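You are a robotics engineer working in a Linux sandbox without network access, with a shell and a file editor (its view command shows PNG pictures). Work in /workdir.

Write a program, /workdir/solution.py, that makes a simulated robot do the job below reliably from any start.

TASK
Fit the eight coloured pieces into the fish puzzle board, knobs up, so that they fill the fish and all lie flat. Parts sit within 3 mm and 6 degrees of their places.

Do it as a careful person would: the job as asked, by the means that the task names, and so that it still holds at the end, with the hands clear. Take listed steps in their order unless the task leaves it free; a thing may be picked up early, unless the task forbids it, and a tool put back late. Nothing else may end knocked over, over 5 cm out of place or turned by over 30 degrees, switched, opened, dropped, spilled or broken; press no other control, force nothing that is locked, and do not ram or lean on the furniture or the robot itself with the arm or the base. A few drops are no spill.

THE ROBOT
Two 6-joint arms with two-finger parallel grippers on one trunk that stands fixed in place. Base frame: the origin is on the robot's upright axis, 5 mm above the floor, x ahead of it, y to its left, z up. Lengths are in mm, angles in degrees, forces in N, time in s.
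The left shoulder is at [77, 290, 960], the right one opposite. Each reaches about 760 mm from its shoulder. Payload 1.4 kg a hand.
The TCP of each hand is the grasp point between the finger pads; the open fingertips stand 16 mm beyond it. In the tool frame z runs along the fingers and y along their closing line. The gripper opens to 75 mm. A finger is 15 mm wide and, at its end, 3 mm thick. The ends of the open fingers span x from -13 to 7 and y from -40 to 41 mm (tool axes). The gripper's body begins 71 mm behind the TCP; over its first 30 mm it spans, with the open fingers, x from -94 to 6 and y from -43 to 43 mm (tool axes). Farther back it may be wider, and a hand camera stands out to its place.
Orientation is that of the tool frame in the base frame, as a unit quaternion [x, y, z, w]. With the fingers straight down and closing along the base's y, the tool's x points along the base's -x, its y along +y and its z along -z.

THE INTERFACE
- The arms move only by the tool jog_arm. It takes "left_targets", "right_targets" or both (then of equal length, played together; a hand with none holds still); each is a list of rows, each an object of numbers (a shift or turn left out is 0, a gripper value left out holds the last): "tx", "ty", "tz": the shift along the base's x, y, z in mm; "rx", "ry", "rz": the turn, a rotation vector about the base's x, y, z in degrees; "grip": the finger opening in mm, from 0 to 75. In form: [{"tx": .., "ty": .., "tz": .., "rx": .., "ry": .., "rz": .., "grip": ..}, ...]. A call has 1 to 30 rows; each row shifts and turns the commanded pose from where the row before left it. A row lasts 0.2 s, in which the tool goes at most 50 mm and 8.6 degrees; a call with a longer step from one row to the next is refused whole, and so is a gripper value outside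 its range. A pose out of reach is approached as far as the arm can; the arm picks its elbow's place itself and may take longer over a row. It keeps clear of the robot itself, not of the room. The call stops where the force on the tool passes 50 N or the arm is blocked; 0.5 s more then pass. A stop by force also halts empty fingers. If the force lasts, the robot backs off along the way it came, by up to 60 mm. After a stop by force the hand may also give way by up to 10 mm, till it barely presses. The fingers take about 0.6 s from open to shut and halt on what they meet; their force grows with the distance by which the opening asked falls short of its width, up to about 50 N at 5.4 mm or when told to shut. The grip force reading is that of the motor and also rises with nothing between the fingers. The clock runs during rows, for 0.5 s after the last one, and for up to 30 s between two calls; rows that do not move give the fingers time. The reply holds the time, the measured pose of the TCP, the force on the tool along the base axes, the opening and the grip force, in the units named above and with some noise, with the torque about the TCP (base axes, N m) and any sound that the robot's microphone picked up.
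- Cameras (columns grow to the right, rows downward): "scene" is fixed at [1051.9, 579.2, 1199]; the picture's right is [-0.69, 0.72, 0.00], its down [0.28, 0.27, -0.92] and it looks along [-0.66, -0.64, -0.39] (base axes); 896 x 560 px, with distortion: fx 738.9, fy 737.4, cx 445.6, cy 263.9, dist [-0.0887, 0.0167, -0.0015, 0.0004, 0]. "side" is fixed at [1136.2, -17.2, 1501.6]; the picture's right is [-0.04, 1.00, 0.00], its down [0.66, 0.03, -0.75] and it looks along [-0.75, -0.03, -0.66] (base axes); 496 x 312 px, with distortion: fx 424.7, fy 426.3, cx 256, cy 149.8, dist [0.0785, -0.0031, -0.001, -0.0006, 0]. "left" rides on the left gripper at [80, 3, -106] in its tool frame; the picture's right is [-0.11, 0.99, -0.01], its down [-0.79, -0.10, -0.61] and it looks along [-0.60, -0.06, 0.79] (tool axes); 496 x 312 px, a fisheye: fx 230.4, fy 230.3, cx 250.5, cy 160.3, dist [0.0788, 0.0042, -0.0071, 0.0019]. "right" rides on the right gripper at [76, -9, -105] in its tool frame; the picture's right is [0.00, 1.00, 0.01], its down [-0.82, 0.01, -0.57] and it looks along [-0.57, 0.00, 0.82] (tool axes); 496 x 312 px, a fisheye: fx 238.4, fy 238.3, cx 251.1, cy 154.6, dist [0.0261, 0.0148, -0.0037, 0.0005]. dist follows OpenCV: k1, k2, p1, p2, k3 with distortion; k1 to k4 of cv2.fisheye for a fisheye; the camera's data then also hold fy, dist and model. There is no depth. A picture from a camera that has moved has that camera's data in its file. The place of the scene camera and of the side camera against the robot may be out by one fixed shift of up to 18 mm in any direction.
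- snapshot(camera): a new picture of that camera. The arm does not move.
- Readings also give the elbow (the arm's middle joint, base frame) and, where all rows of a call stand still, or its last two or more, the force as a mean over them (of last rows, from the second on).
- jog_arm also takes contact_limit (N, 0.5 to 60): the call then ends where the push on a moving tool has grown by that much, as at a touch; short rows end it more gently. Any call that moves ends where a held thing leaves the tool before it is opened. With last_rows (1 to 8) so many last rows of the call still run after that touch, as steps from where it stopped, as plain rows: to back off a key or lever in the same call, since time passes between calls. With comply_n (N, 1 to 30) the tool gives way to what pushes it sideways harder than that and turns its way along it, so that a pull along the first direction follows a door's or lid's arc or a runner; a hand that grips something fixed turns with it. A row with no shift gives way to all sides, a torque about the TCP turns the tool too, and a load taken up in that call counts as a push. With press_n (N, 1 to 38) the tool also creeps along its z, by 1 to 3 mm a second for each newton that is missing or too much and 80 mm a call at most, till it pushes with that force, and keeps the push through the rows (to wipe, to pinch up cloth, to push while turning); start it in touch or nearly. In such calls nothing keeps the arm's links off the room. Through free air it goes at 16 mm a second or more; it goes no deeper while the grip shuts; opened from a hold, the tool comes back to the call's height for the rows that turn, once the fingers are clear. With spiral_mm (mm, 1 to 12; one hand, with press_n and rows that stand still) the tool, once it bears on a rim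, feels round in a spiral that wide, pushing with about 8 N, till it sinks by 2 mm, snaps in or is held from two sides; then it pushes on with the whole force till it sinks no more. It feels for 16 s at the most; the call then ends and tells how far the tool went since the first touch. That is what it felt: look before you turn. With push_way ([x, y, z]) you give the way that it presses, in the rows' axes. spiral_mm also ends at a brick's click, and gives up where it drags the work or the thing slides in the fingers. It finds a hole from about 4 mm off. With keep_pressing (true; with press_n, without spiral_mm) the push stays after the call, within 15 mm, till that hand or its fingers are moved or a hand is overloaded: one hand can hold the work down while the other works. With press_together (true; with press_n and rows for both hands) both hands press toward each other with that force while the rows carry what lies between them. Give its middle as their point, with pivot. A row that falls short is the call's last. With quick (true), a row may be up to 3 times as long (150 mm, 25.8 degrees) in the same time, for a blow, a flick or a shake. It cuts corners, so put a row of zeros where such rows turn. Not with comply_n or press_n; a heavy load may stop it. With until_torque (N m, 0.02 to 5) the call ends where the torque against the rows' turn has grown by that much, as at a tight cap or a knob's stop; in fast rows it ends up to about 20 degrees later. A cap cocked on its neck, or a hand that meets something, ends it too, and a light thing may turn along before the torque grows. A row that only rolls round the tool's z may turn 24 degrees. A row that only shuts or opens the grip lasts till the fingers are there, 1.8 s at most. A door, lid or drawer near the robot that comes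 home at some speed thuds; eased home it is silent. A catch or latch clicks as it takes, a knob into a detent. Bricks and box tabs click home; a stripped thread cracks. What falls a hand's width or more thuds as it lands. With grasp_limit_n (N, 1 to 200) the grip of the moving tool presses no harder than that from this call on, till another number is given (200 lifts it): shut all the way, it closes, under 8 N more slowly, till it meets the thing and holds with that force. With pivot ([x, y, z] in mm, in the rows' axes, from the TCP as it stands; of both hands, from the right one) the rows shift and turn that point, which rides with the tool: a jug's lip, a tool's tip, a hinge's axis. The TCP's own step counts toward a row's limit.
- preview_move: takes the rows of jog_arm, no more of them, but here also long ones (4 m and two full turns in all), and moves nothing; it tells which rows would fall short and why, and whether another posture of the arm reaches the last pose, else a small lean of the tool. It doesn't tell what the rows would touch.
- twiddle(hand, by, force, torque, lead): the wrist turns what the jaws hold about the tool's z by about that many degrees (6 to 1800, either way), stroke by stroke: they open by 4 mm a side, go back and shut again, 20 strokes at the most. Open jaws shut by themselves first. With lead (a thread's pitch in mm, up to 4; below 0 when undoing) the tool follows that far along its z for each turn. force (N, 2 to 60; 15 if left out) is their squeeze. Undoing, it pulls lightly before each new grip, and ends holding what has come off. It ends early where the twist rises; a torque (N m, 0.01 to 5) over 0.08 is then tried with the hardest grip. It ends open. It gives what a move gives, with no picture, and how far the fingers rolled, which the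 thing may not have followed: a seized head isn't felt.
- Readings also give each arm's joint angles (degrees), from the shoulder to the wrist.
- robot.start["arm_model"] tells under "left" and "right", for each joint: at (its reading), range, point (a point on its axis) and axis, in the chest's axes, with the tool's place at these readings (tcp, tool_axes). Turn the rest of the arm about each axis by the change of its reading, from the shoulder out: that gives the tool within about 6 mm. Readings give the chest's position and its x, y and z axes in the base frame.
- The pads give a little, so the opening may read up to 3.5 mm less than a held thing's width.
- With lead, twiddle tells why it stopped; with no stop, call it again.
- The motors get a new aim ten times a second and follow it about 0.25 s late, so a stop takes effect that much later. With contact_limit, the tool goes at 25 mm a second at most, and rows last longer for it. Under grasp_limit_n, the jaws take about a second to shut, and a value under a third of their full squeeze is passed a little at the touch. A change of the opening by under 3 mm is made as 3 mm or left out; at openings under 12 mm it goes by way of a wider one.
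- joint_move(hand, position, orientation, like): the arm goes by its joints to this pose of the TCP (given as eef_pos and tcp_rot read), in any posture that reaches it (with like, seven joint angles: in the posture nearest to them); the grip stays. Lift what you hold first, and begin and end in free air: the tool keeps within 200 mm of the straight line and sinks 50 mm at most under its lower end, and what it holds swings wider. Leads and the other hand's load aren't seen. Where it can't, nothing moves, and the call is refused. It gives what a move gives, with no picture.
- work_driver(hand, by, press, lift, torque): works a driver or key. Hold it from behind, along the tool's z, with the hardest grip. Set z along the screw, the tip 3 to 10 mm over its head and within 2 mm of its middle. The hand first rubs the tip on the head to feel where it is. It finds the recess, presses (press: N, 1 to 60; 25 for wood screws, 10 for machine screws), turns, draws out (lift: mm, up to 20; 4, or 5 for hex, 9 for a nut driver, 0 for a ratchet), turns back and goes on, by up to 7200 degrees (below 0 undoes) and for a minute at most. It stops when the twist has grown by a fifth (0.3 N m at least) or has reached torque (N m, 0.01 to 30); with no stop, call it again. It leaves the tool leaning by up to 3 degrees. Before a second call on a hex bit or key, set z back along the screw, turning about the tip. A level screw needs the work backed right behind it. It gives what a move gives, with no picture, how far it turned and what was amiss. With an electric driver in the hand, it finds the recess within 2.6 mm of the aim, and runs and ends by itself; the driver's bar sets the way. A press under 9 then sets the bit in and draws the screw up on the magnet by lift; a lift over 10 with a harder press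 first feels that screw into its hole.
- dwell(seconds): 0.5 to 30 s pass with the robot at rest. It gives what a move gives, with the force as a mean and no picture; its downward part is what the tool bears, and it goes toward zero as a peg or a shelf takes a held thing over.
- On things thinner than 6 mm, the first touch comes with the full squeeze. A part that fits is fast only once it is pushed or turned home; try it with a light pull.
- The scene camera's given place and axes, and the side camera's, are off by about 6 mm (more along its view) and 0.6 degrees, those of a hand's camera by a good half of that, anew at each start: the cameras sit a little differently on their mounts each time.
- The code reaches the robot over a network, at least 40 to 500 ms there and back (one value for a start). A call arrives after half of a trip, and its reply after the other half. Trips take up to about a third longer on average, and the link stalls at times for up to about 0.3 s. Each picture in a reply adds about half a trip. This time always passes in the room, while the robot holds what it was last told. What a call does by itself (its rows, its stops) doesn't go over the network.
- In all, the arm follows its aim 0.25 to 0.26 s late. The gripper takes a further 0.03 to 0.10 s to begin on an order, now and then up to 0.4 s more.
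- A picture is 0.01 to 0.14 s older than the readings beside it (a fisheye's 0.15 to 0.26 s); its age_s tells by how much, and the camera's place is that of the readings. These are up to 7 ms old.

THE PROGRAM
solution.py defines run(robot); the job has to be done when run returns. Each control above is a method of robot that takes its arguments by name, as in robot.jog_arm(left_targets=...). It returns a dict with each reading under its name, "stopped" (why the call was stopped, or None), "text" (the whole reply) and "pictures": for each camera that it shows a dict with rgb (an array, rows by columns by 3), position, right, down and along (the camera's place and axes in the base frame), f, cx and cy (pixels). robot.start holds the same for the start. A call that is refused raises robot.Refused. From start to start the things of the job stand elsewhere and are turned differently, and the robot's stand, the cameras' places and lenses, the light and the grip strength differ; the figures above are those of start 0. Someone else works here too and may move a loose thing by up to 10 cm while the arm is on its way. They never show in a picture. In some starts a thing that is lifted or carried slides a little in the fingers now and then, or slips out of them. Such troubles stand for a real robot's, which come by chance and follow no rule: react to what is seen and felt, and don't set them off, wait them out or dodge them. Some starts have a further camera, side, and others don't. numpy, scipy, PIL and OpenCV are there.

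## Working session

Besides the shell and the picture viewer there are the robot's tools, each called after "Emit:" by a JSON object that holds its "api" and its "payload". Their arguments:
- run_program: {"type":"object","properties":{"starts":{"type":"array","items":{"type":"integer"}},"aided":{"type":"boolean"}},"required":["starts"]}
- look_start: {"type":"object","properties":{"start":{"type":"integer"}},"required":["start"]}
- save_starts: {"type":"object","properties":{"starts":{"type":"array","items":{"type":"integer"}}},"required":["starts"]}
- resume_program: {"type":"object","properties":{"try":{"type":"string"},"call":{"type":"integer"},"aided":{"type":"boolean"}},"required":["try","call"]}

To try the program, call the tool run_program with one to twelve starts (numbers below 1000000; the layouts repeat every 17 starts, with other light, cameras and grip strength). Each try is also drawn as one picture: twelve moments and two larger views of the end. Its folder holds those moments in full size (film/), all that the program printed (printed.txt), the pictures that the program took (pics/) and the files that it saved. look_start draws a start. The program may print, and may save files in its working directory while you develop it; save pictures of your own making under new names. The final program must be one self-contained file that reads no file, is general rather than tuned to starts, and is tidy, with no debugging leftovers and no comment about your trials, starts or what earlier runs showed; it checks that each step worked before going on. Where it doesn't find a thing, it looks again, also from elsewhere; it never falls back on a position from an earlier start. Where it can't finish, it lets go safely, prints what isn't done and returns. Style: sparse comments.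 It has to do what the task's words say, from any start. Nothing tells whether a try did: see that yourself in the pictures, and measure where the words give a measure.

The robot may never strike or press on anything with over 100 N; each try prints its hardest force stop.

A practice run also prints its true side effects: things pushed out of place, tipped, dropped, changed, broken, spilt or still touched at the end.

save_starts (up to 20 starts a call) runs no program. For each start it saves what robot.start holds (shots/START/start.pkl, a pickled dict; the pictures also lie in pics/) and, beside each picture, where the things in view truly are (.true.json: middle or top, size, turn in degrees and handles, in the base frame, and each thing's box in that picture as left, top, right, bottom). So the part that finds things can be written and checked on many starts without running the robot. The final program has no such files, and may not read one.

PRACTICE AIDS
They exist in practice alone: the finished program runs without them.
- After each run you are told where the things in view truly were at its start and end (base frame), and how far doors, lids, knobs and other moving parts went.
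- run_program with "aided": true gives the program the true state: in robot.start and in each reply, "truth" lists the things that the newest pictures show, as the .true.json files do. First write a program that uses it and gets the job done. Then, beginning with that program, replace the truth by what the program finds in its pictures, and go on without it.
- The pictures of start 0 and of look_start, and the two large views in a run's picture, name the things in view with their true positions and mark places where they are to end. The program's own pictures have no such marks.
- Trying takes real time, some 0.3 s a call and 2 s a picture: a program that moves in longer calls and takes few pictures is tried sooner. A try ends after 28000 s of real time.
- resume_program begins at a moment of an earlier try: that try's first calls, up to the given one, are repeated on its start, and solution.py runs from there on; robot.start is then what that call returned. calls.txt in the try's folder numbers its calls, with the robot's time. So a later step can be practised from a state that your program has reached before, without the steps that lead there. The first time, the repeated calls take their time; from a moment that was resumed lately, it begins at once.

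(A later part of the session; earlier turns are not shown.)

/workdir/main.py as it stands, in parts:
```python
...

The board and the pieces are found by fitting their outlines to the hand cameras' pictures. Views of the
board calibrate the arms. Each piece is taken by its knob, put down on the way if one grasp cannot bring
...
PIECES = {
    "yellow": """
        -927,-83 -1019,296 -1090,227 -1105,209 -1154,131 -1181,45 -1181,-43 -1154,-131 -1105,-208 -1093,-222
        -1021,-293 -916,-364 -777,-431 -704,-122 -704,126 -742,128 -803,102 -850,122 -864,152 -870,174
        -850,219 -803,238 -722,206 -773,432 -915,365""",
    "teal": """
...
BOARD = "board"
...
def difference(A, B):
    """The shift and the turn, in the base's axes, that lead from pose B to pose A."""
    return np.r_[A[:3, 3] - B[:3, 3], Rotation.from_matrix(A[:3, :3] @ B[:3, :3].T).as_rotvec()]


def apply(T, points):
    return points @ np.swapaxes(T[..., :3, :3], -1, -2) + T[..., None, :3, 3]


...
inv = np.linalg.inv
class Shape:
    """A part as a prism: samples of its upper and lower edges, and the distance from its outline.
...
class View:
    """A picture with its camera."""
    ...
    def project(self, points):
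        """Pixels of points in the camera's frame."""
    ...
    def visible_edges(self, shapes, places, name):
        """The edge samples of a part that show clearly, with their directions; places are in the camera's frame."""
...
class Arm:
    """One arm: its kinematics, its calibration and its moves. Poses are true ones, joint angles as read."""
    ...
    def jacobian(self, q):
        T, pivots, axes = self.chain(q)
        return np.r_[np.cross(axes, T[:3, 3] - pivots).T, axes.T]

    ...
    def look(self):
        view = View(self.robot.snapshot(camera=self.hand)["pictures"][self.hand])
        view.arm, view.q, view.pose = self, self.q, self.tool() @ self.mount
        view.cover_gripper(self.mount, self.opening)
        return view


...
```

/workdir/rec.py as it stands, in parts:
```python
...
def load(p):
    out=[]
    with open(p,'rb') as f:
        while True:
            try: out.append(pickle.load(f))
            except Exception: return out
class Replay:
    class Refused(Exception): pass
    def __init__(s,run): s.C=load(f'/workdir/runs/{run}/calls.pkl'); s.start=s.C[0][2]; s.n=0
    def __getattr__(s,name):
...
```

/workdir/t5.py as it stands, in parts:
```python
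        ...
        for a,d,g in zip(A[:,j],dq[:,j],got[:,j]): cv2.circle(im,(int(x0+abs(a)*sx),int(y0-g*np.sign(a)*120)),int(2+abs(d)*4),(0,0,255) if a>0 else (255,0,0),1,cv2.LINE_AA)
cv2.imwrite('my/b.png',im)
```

```bash
cd /workdir && cat > tr.sh <<'EOF'
#!/bin/bash
# tr.sh run from to
grep -v sight runs/$1/trace.txt | awk -v a=${2:-0} -v b=${3:-99999} '{n=substr($1,2)+0} n>=a&&n<=b' | sed -E 's/([0-9]\.[0-9]{2})[0-9]+/\1/g; s/ +/ /g; s/\[ /[/g; s/np.float64//g; s/([^0-9])0\./\1./g' | cut -c1-170
EOF
chmod +x tr.sh; ./tr.sh 013_start0 55 175; ./tr.sh 013_start0 228
cat > show.py <<'EOF'
import sys,rec
from main import *
run=sys.argv[1]; C=rec.load(f'runs/{run}/calls.pkl'); V={d['n']:d for d in rec.load(f'runs/{run}/views.pkl') if d['kind']=='view'}
crop=sys.argv[2]=='c'; ims=[]; S=None; k=4 if crop else 1.9
for n in map(int,sys.argv[3:]):
    while C[n][0]!='snapshot': n-=1
    v=View(list(C[n][2]['pictures'].values())[0]); im=cv2.resize(cv2.resize(v.rgb,(496,312)),None,fx=k,fy=k,interpolation=cv2.INTER_CUBIC)
    if n in V:
        d=V[n]; S=S or {m:Shape(m,d['scale']) for m in(BOARD,*PIECES)}; v.blind=np.unpackbits(d['blind']).reshape(v.blind.shape); P={m:inv(d['camera'])@p for m,p in d['places'].items()}
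        for m in P:
            for p in v.project(apply(P[m],v.visible_edges(S,P,m)[0])): cv2.circle(im,np.rint(((p+.5)*k-.5)*16).astype(int),10,(255,0,255) if m==d['held'] else (0,255,0),-1,cv2.LINE_AA,4)
    if crop: im=im[50*k:220*k,130*k:370*k].copy()
    cv2.putText(im,str(n),(10,30),0,1,(255,0,0),2); ims.append(im)
if len(ims)%2 and len(ims)>1: ims.append(ims[0]*0)
cv2.imwrite('my/b.png',np.vstack([np.hstack(ims[i:i+2]) for i in range(0,len(ims),2)])[...,::-1])
EOF
python show.py 013_start0 c 88 160 228 234
```

```text
[56] second 742.26 .95 [556.33 -129.61 742.27] [1.81 2.94 4.08 1.56 1.93 1.95 2.12 3.05 2.44 2.24 .68 .95 1.92 2.54 3.04 3.47 2.44 3.62]
[56] found yellow .88 [577.8 -316.44 742.27]
[56] found teal .90 [371.37 170.17 742.27]
[56] found white .61 [525.8 -190.44 742.27]
[56] found orange .95 [393.29 -220.62 742.27]
[56] found blue .88 [572.66 -411.9 742.27]
[56] found red .94 [401.37 -31.83 742.27]
[56] found green .95 [457.37 130.17 742.27]
[56] found purple .93 [527.18 368.91 742.27]
[56] PLAN yellow 4.11 right lean 26.0 None
[60] pick [-.99 .16 -6.61 -.29 .03 .26] .94 .07
[62] pick [-2.05 .53 -1.46 -.49 -.17 .34] .93 -.94
[64] pick [2.34 .5 1.05 -.39 -1.04 .03] .93 -1.05
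[66] pick [2.3 .47 .87 -.4 -.87 -.03] .9 -2.23
[68] pick [-4.1 -.08 -5.19 -.38 .44 .1 ] .93 -.69
[70] pick [1.43 -.1 -4. -.51 -.9 -.15] .93 -.81
[72] pick [-.87 -.23 .53 -.5 -.6 -.05] .93 -.99
[73] grip 11.2 12.31
[74] held yellow .95 [-.06 -.83 .05 .04 .01 -.12] 11.2
[78] held yellow .96 [-.52 .19 -.16 -.34 1.13 .14] 11.2
[80] held yellow .94 [.14 -.04 .19 .23 .03 -.33] 11.2
[80] ins [.37 -.21 -12.31 -.01 -.07 .11] gap .61 clear 7.0 sh 1.00 .93 [1.3, -1.1, 1.5]
[82] ins [.53 -.38 -9.99 .94 .85 -.52] gap .63 clear 4.3 sh .58 .95 [-6.6, -3.3, -.6]
[84] ins [-1.25 -.78 -8.03 .81 1.32 -.07] gap -.16 clear 2.2 sh .65 .93 [.1, -1.1, .0]
[86] ins [-.63 -.28 -12.44 1.21 .81 -.1 ] gap .51 clear 6.7 sh .61 .94 [4.3, .9, .9]
[88] lost board {'board': (.54), 'yellow': (.91)}
[89] held yellow .91 [.06 -.04 .13 -.18 .17 .2 ] 11.2
[89] ins [1.89 -5.04 -9.78 .27 -.4 1.08] gap -2.94 clear 4.3 sh .84 .91 [4.2, 1.8, .5]
[91] ins [1.4 -.22 -8.37 1.59 .11 -.04] gap -.20 clear 2.5 sh .80 .96 [3.5, 2.5, .2]
[93] ins [-2. -.78 -8.83 1.64 .83 .08] gap -.80 clear 2.9 sh .81 .96 [-1.9, -1.2, -.1]
[95] ins [1.23 -1.37 -4.99 .72 -.25 .05] gap -.50 clear -.6 sh .81 .95 [-4.7, -1.4, -1.7]
[97] lost board {'board': (.48), 'yellow': (.94)}
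[98] held yellow .94 [-.02 .01 -.07 .2 -.11 -.24] 11.2
[98] ins [-1.19 .58 -4.76 .11 -.08 -1.02] gap -.30 clear -.5 sh 1.00 .93 [7.3, 2.8, .6]
[100] ins [.94 .96 -4.33 .13 -.76 -.18] gap .64 clear -1.5 sh 1.00 .94 [-.9, -.7, -.8]
[102] in [-. -.98 2.21 .5 2.03 -.49]
[106] PLAN teal 6.44 left lean 7.99 [360. 80.]
[112] pick [1.26 3.11 -2.48 -.08 -.79 .83] .78 -.75
[114] pick [-.22 .26 .63 -1.1 -.24 -.6 ] .74 -.71
[115] grip 11.2 12.31
[116] held teal .77 [.04 .42 .51 .2 -.53 .16] 11.2
[119] held teal .91 [-.12 -.36 -.4 .37 .73 -.31] 11.2
[123] put [-.54 1.78 1.37 .01 .01 . ]
[124] PLAN teal 3.71 right lean 26.0 None
[131] pick [-.89 -.77 -5.03 .91 .62 .07] .98 -1.81
[133] pick [1.05 -.41 1.04 1.46 .1 .14] .98 -3.86
[134] grip 11.2 12.31
[135] held teal .97 [-.71 -.45 .24 -.21 -.04 -.15] 11.2
[138] held teal .85 [.07 -.4 .12 -1.37 .25 .09] 11.2
[140] held teal .86 [.07 -. .09 .3 -.16 -.15] 11.2
[140] ins [-.18 .53 -10.53 .07 -.98 .68] gap -.01 clear .1 sh .97 .86 [6.4, 2.0, -.2]
[142] ins [-.56 -.25 -11.08 -.08 -.82 .09] gap -.18 clear .7 sh .96 .86 [-1.7, -1.3, .0]
[144] ins [-.01 .01 -13.2 -.1 -.99 .09] gap .16 clear 2.7 sh .95 .88 [-3.9, -.6, .4]
[146] ins [-.86 -.32 -10.82 -.11 -.96 .09] gap -.24 clear .3 sh .97 .87 [-4.2, -2.2, -.4]
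[148] ins [-.52 -.51 -13.48 -.15 -1.05 .03] gap -.09 clear 3.0 sh .96 .85 [3.1, 1.9, .7]
[150] ins [1.2 .37 -14.07 .05 -1.43 .02] gap -.55 clear 3.5 sh .97 .85 [-4.2, -2.8, -.4]
[152] ins [1.36 .61 -6.53 .23 -1.31 .39] gap -.27 clear .8 sh .97 .88 [.3, .6, -.9]
[154] ins [.91 .23 -7.45 .15 -1.21 .07] gap .02 clear 1.8 sh .97 .88 [-9.9, -4.5, -.1]
[156] ins [-2.97 -1.21 -11.56 -.28 -.34 .14] gap -2.53 clear 1.2 sh .96 .85 [.5, .7, .8]
[158] ins [.45 -.48 -10.54 -.09 -1.16 .06] gap .08 clear -.0 sh .97 .86 [-.6, -.7, .1]
[160] ins [-.51 -.43 -11.97 -.06 -.99 -.03] gap -.02 clear 1.5 sh .96 .87 [1.7, .6, .2]
[162] ins [1.18 .33 -12.71 .07 -1.35 -.07] gap -.59 clear 2.1 sh .96 .88 [3.1, 2.1, .3]
[164] ins [.02 -.1 -12.99 -.07 -1.07 -.09] gap .39 clear 2.5 sh .96 .85 [-.1, .3, 1.1]
[166] ins [-.83 -.37 -12.73 -.18 -.86 -.1 ] gap -.15 clear 2.3 sh .97 .85 [-4.0, -2.1, -.5]
[168] ins [.67 .02 -12.67 -.09 -1.16 .01] gap -.08 clear 2.1 sh .96 .87 [5.6, 3.3, 1.1]
[170] ins [.64 -.02 -10.13 -.02 -1.24 .03] gap -.05 clear -.4 sh .96 .85 [1.5, 1.2, -.2]
[172] ins [.73 .06 -10.2 -.04 -1.28 -.01] gap -.16 clear -.4 sh .97 .87 [-1.5, -.6, -.2]
[174] ins [.62 -.03 -10.23 .02 -1.22 -. ] gap -.05 clear -.3 sh .97 .88 [1.2, -.4, -.9]
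[228] in [-.16 -.5 1.78 .7 1.09 -.65]
[232] PLAN white 1.18 right lean 15.0 None
[234] lost white {'white': (.34)}
```

View /workdir/my/b.png

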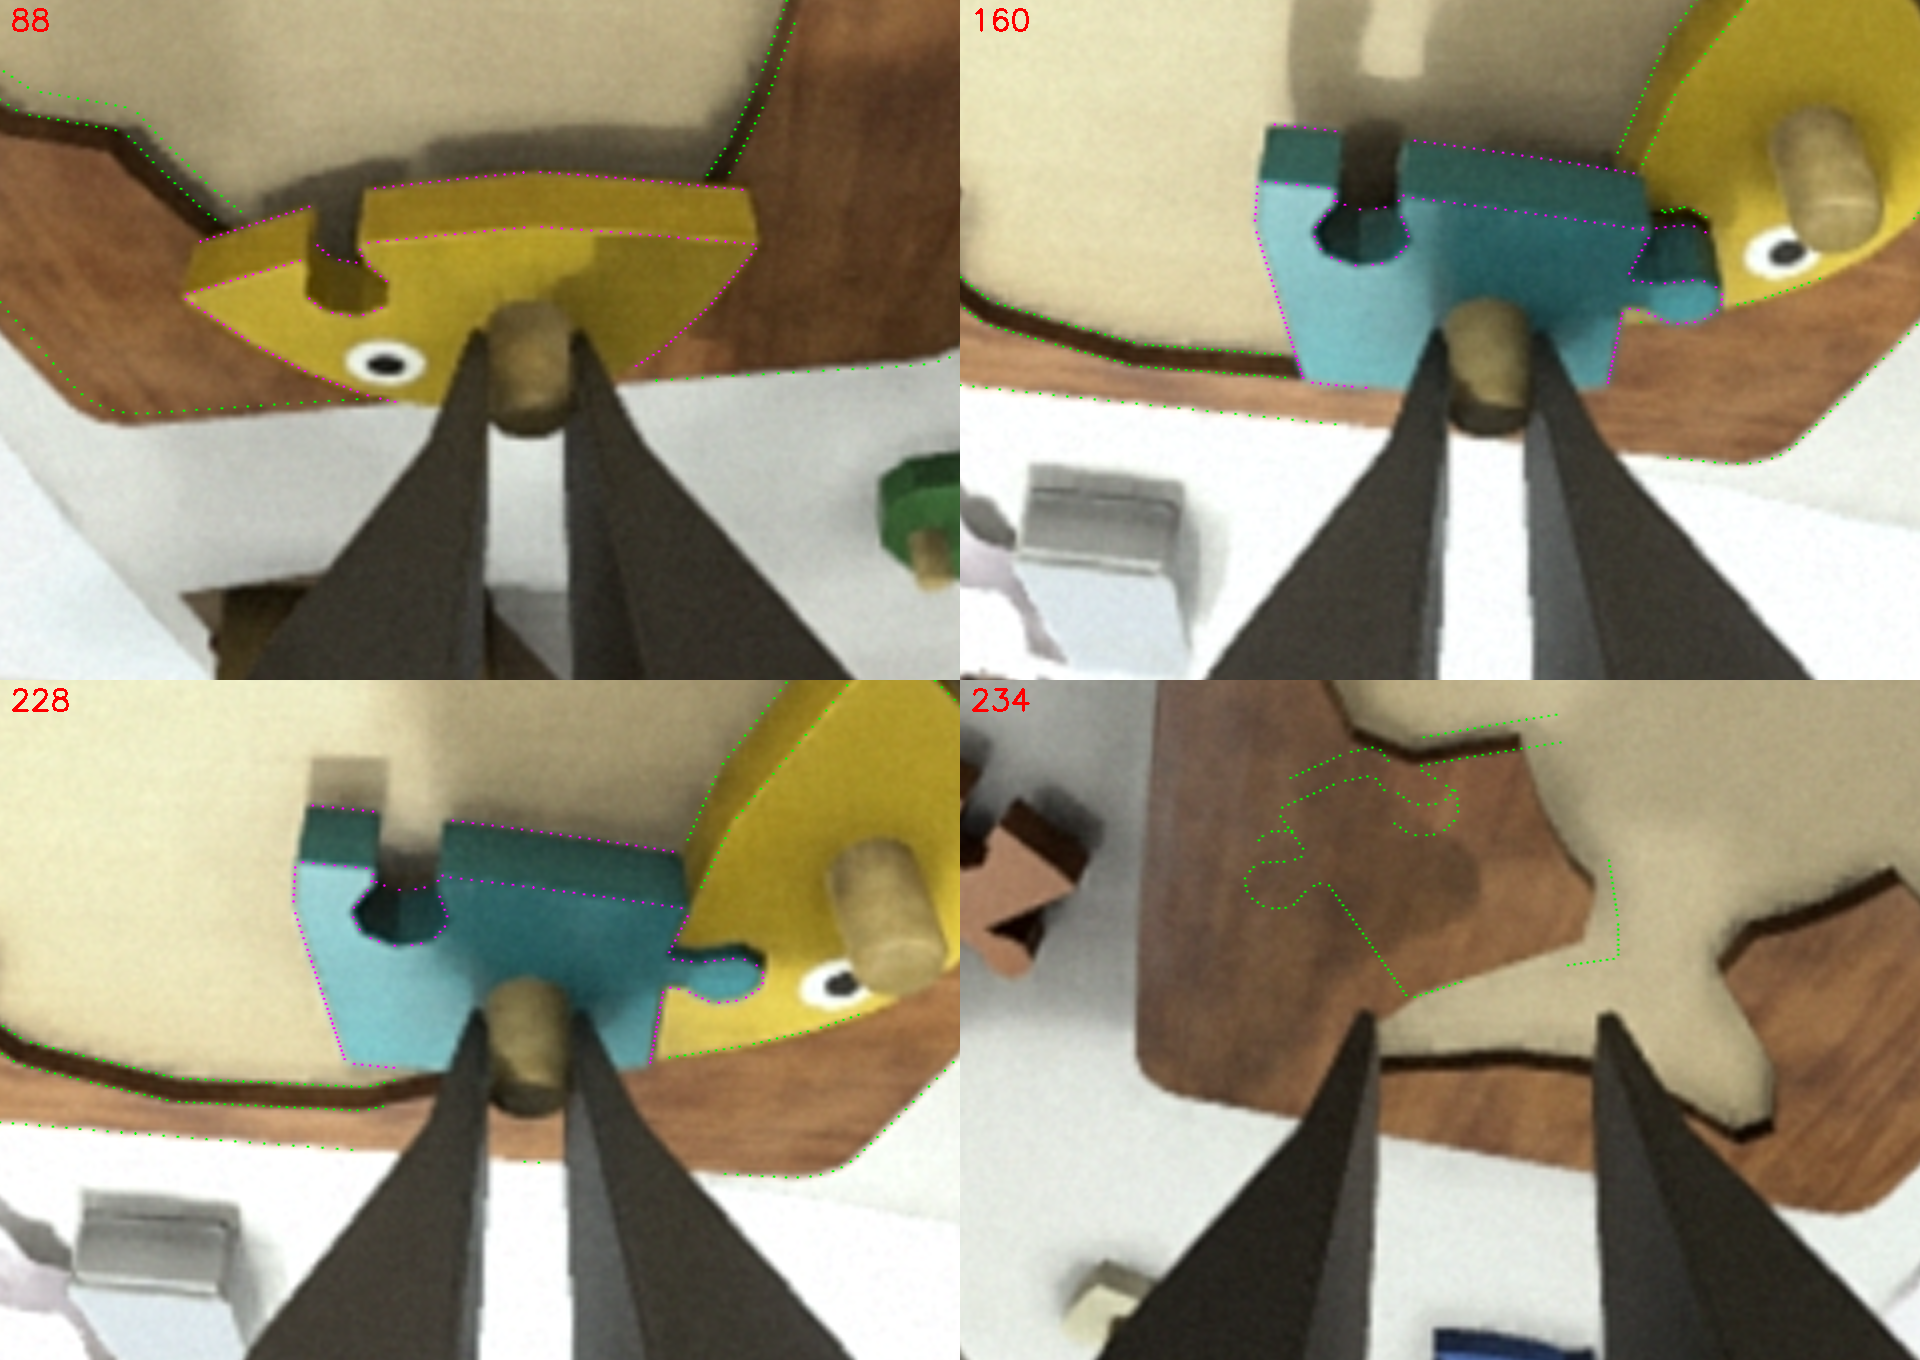

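```bash
cd /workdir && cat > nud.py <<'EOF'
import sys,rec,types
from main import *
run=sys.argv[1]; a,b=int(sys.argv[2]),int(sys.argv[3])
C=rec.load(f'runs/{run}/calls.pkl'); D=rec.load(f'runs/{run}/views.pkl'); V={d['n']:d for d in D if d['kind']=='view'}
A={h:Arm(types.SimpleNamespace(start=C[0][2]),h) for h in('left','right')}
f=lambda x:' '.join('%3d'%round(v) for v in np.degrees(x)*100)
for d in D:
    n=d['n']
    if d['kind']=='nudge' and a<=n<=b:
        vis=np.linalg.solve(A[d['hand']].jacobian(d['q']),difference(V[n+1]['tool'],V[n-1]['tool'])) if n+1 in V and n-1 in V else np.zeros(6)
        print(n,'w',f(d['wanted']),'|g',f(d['got']),'|v',f(vis),'|A',f(d['A'][[1,3]]))
print([(C[i][0][:3],C[i][2].get('clock')) for i in range(a,a+6)],np.degrees(d.get('q',0)))
EOF
python nud.py 013_start0 140 185; python nud.py 013_start4 60 200
```

```text
141 w   0   0   0  -5 -33 -60 |g -12  -5  24 -28 -50 -50 |v  -2 -11  16 -34 -38 -60 |A 225 143
143 w   0   0   0  13   0   0 |g  -1  -2 -42  68   0   0 |v  -1  -5 -42  65  -3   1 |A 225  42
145 w   0  22   0 -16   0   0 |g   6  54 -54  -1  -2   0 |v   0  52 -47  -5   3  -1 |A 190 144
147 w   0   0   0  20  -5   0 |g   5   2 -69  71  -9   0 |v  -2  -9 -45  61 -14   0 |A 225  42
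149 w   0   0   0  15   5   0 |g  -7 -12  -2  59  -1   0 |v   1  -2 -21  67   3   1 |A 225  42
151 w   7 -76 150 -126  23   0 |g   3   7 143 -151  19   0 |v   0  19 134 -144  15   7 |A 241 127
153 w   0   0   0 -35 -10 -39 |g -11  -9   5 -11 -20 -30 |v  -2  -8  -1  -2 -19 -34 |A 241 144
155 w   0   0   0 -21   0   0 |g   0  11 -79 -19   3  -1 |v   1 -17 -34 -50   7 -10 |A 241 144
157 w   0   0   0  70  -9 -11 |g   4  -4   4  71 -21   0 |v  -1   5 -11  78 -25   7 |A 241  42
159 w   0   0   0  -5  15 -14 |g   2  -4 -19   3  10 -20 |v   0   0 -29  12   7 -21 |A 241 144
161 w   0   0   0  14   5   0 |g  -3   2 -31  68   1   0 |v   0  -5 -19  65  -1   1 |A 241  42
163 w   0   0   0 -26   7   0 |g  -2  -4   9 -30   1   0 |v   0  -1   3 -29   1  -2 |A 241 142
165 w   0  22   0 -14   5   0 |g   2   2  10 -21  -1   0 |v   0  -2  15 -35   2  -1 |A 199 137
167 w   0   0   0  20   0  10 |g   7  11  11  31   1  10 |v   1   3 -14  48   0  18 |A 241  42
169 w   0   0   0 -14   7   0 |g   0  -5  22 -50   0   0 |v   1  19  19 -36   5   4 |A 241 111
171 w   0   0   0 -13   7   0 |g   3  -2   6  -4  -1   0 |v  -1 -11  22 -16  -3  -2 |A 241 111
173 w   0   0   0 -15   7   0 |g  -2   2  -7   3   1   0 |v   0   0   1  -4   1   0 |A 241 111
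175 w   0   0   0 -12   8   0 |g  -3  -3  17 -11   8   1 |v  -1   1  -3   0   2  -1 |A 241 111
177 w   0   0   0 -10   6   0 |g   1   0  -2  -2   0   0 |v  -1  -2   4  -4  -1   0 |A 241 111
179 w   0   0   0  -9   5   0 |g  -4  10  -6  -5   1  -1 |v   0   1   0 -15   6  -1 |A 241 111
181 w   0  22   0  -9   0   0 |g  10  20   8 -12   0   0 |v  -1  26  13 -10  -4   0 |A 199 111
183 w   0   0   0 -14   5  13 |g   0   4  -8 -10   0  20 |v   1   2  -3  -8   4  19 |A 241 114
185 w   0  23   0 -19   0   0 |g  -6   0   9 -11  -1   0 |v   0   0   1  -9   0   0 |A 208 119
[('sna', None), ('jog', 228.6), ('sna', None), ('jog', 229.9), ('sna', None), ('jog', 231.1)] 0.0
62 w   0   0   0 -131  42  18 |g   8  -8   3  -9  12  39 |v   2   4   2 -11  -4  31 |A 210 114
64 w   0   0   0 -126  35   0 |g  24   3  -3   5   7   1 |v  15   7  -6   8 -10 -11 |A 210 143
66 w   0   0   0 -126  33   0 |g -10  -1   2   3   0   0 |v -11  -1   3  -1 -11  -4 |A 210 144
68 w   0   0   0 -128  29 -22 |g  -1   1   0  -1  -9 -10 |v  -1  -5   6 -11  -6 -10 |A 210 144
70 w   0   0   0 -129  28 -30 |g  17   5  -3   2   1   0 |v  14   1  -2   2   4  -2 |A 210 144
72 w   0   0   0 -128  30   0 |g   6   1   0  -1   5  11 |v   2   0   1  -3  -7   6 |A 210 144
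74 w   0   0   0 -128  31 -21 |g  -2   1  -1  -2   2   0 |v  -6   2  -3   6 -15  -8 |A 210 144
76 w   0   0   0 -130  29 -16 |g  -9  -1   1   2  -1 -10 |v  -7  -9   7  -9  -3  -9 |A 210 144
78 w   0   0   0 -133  26 -32 |g   0  -5   5  -9   1 -10 |v   1  -1   3  -4   1  -9 |A 210 144
80 w   0   0   0 -131  31   0 |g   1   6  -5  -1  -1   0 |v  -2   6  -5   2  -6  -3 |A 210 144
82 w   0   0   0 -129  33  12 |g  -3  -6   2   9   3   9 |v   0   0   2   2   9  13 |A 210 144
84 w   0   0   0 -129  31   0 |g   0   0   0   0   0   0 |v   0   0   0   0   0   0 |A 210 144
92 w   0  49   0 -92  44  33 |g   0 100   4 -137  60  40 |v  12 119  -8 -132  84  64 |A 194 116
94 w   0   0   0   0 -24 -23 |g  -2   2   0  -2  -8 -30 |v   5  -4   3  -2   2 -31 |A 210 116
96 w   0   0   0   0 -19  14 |g  -7   0   0   0  -2  21 |v  -2   2  -3   2  -2  27 |A 210 116
98 w   0  41   0 -33 -20 -22 |g   5  71   1 -40 -16 -31 |v  -3  71   6 -51 -18 -41 |A 194 116
109 w   0  21   0   5  -9 -62 |g -12   2   9 -12   1 -60 |v  -7   3   8  -9   5 -55 |A 217  97
118 w   0  60   0 -74  14  13 |g  -8  29  11 -58   9  10 |v   2  41   0 -64  21  24 |A 230  96
120 w   0  24   0 -16   0 -17 |g   1  31  17 -14   0 -19 |v  -2  35  17 -13  -2 -20 |A 227  98
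122 w   0   0   0 -26   0   0 |g  -8  -6  93 -79   0  10 |v   1   5  33 -48   3   4 |A 210  98
124 w   0   0   0 -17   0   0 |g  -9  -8  87 -98  -1   0 |v   5  28  49 -63   2  22 |A 210  69
126 w   0   0   0 -19   0 -49 |g  -4   7  63 -91  -8 -40 |v  -2 -30 137 -146 -12 -48 |A 210  69
138 w   0  56   0 -68 114  61 |g  10  39  32 -68 130  50 |v   5  48  28 -68 132  51 |A 201 116
140 w   0   0   0 -32 -50   0 |g  10  -3   2 -47 -40  -9 |v   6 -10  16 -65 -45 -14 |A 210 106
149 w   0  59   0 -56  38 -89 |g  -6  89   1 -28  48 -100 |v   0 100  -2 -56  33 -107 |A 188 125
151 w   0   0   0 -16   4  14 |g   5   1   1 -10  14  19 |v  -3  -5   8 -17  11  22 |A 210 125
153 w   0   0   0  -5 -14 -22 |g   1   1  -1  -2 -11 -30 |v   1   3  -4  -2  -7 -36 |A 210 125
155 w   0  41   0 -28  -5  11 |g   4  65  -1 -47  -3  30 |v   3  70  -3 -44  -9  34 |A 188 125
157 w   0  40   0 -29   0  17 |g  -5  76   2 -32  -7  59 |v   0  82  -7 -26  -1  58 |A 174 123
159 w   0   0   0 -22   0 -45 |g   9   6  -4 -11   0 -20 |v   6  -3   5 -16  -2 -22 |A 210 123
161 w   0   0   0 -12   8 -29 |g   6  -1   2   2  26  -9 |v   3   0   1  -2  18 -16 |A 210 123
163 w   0   0   0 -13  -6 -11 |g  -3  -4   4 -11  -8 -20 |v  -3  -1   2  -9  -4 -20 |A 210 123
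165 w   0   0   0  -7  -6   0 |g   3  -1   0  -9 -12   0 |v   2   0   0 -11  -8   1 |A 210 123
167 w   0  41   0 -25   0   0 |g   8  48  -4 -32   1  10 |v   9  44   1 -32   1   2 |A 174 123
178 w   0   0   0 -53  24  20 |g  -6  -1  -1 -20  13  30 |v  -3  -1   5 -34  22  34 |A 210  92
180 w   0   0   0 -27   0 -16 |g -15  -1   2  -8  -2 -39 |v -10  -1   0  -7   3 -34 |A 210 106
197 w   0  90   0 -49 103 -27 |g  16 128 -122  19 101 -40 |v  11 127 -73 -37  97 -40 |A 158 144
199 w   0   0   0  44  14  20 |g   9   6 -102 100  30  10 |v   6  18 -135 132  26  10 |A 210  56
[('jog', 128.3), ('sna', None), ('jog', 129.6), ('sna', None), ('jog', 130.9), ('sna', None)] [60.59 72.17 33.85 57.24 96.9  18.5 ]
```

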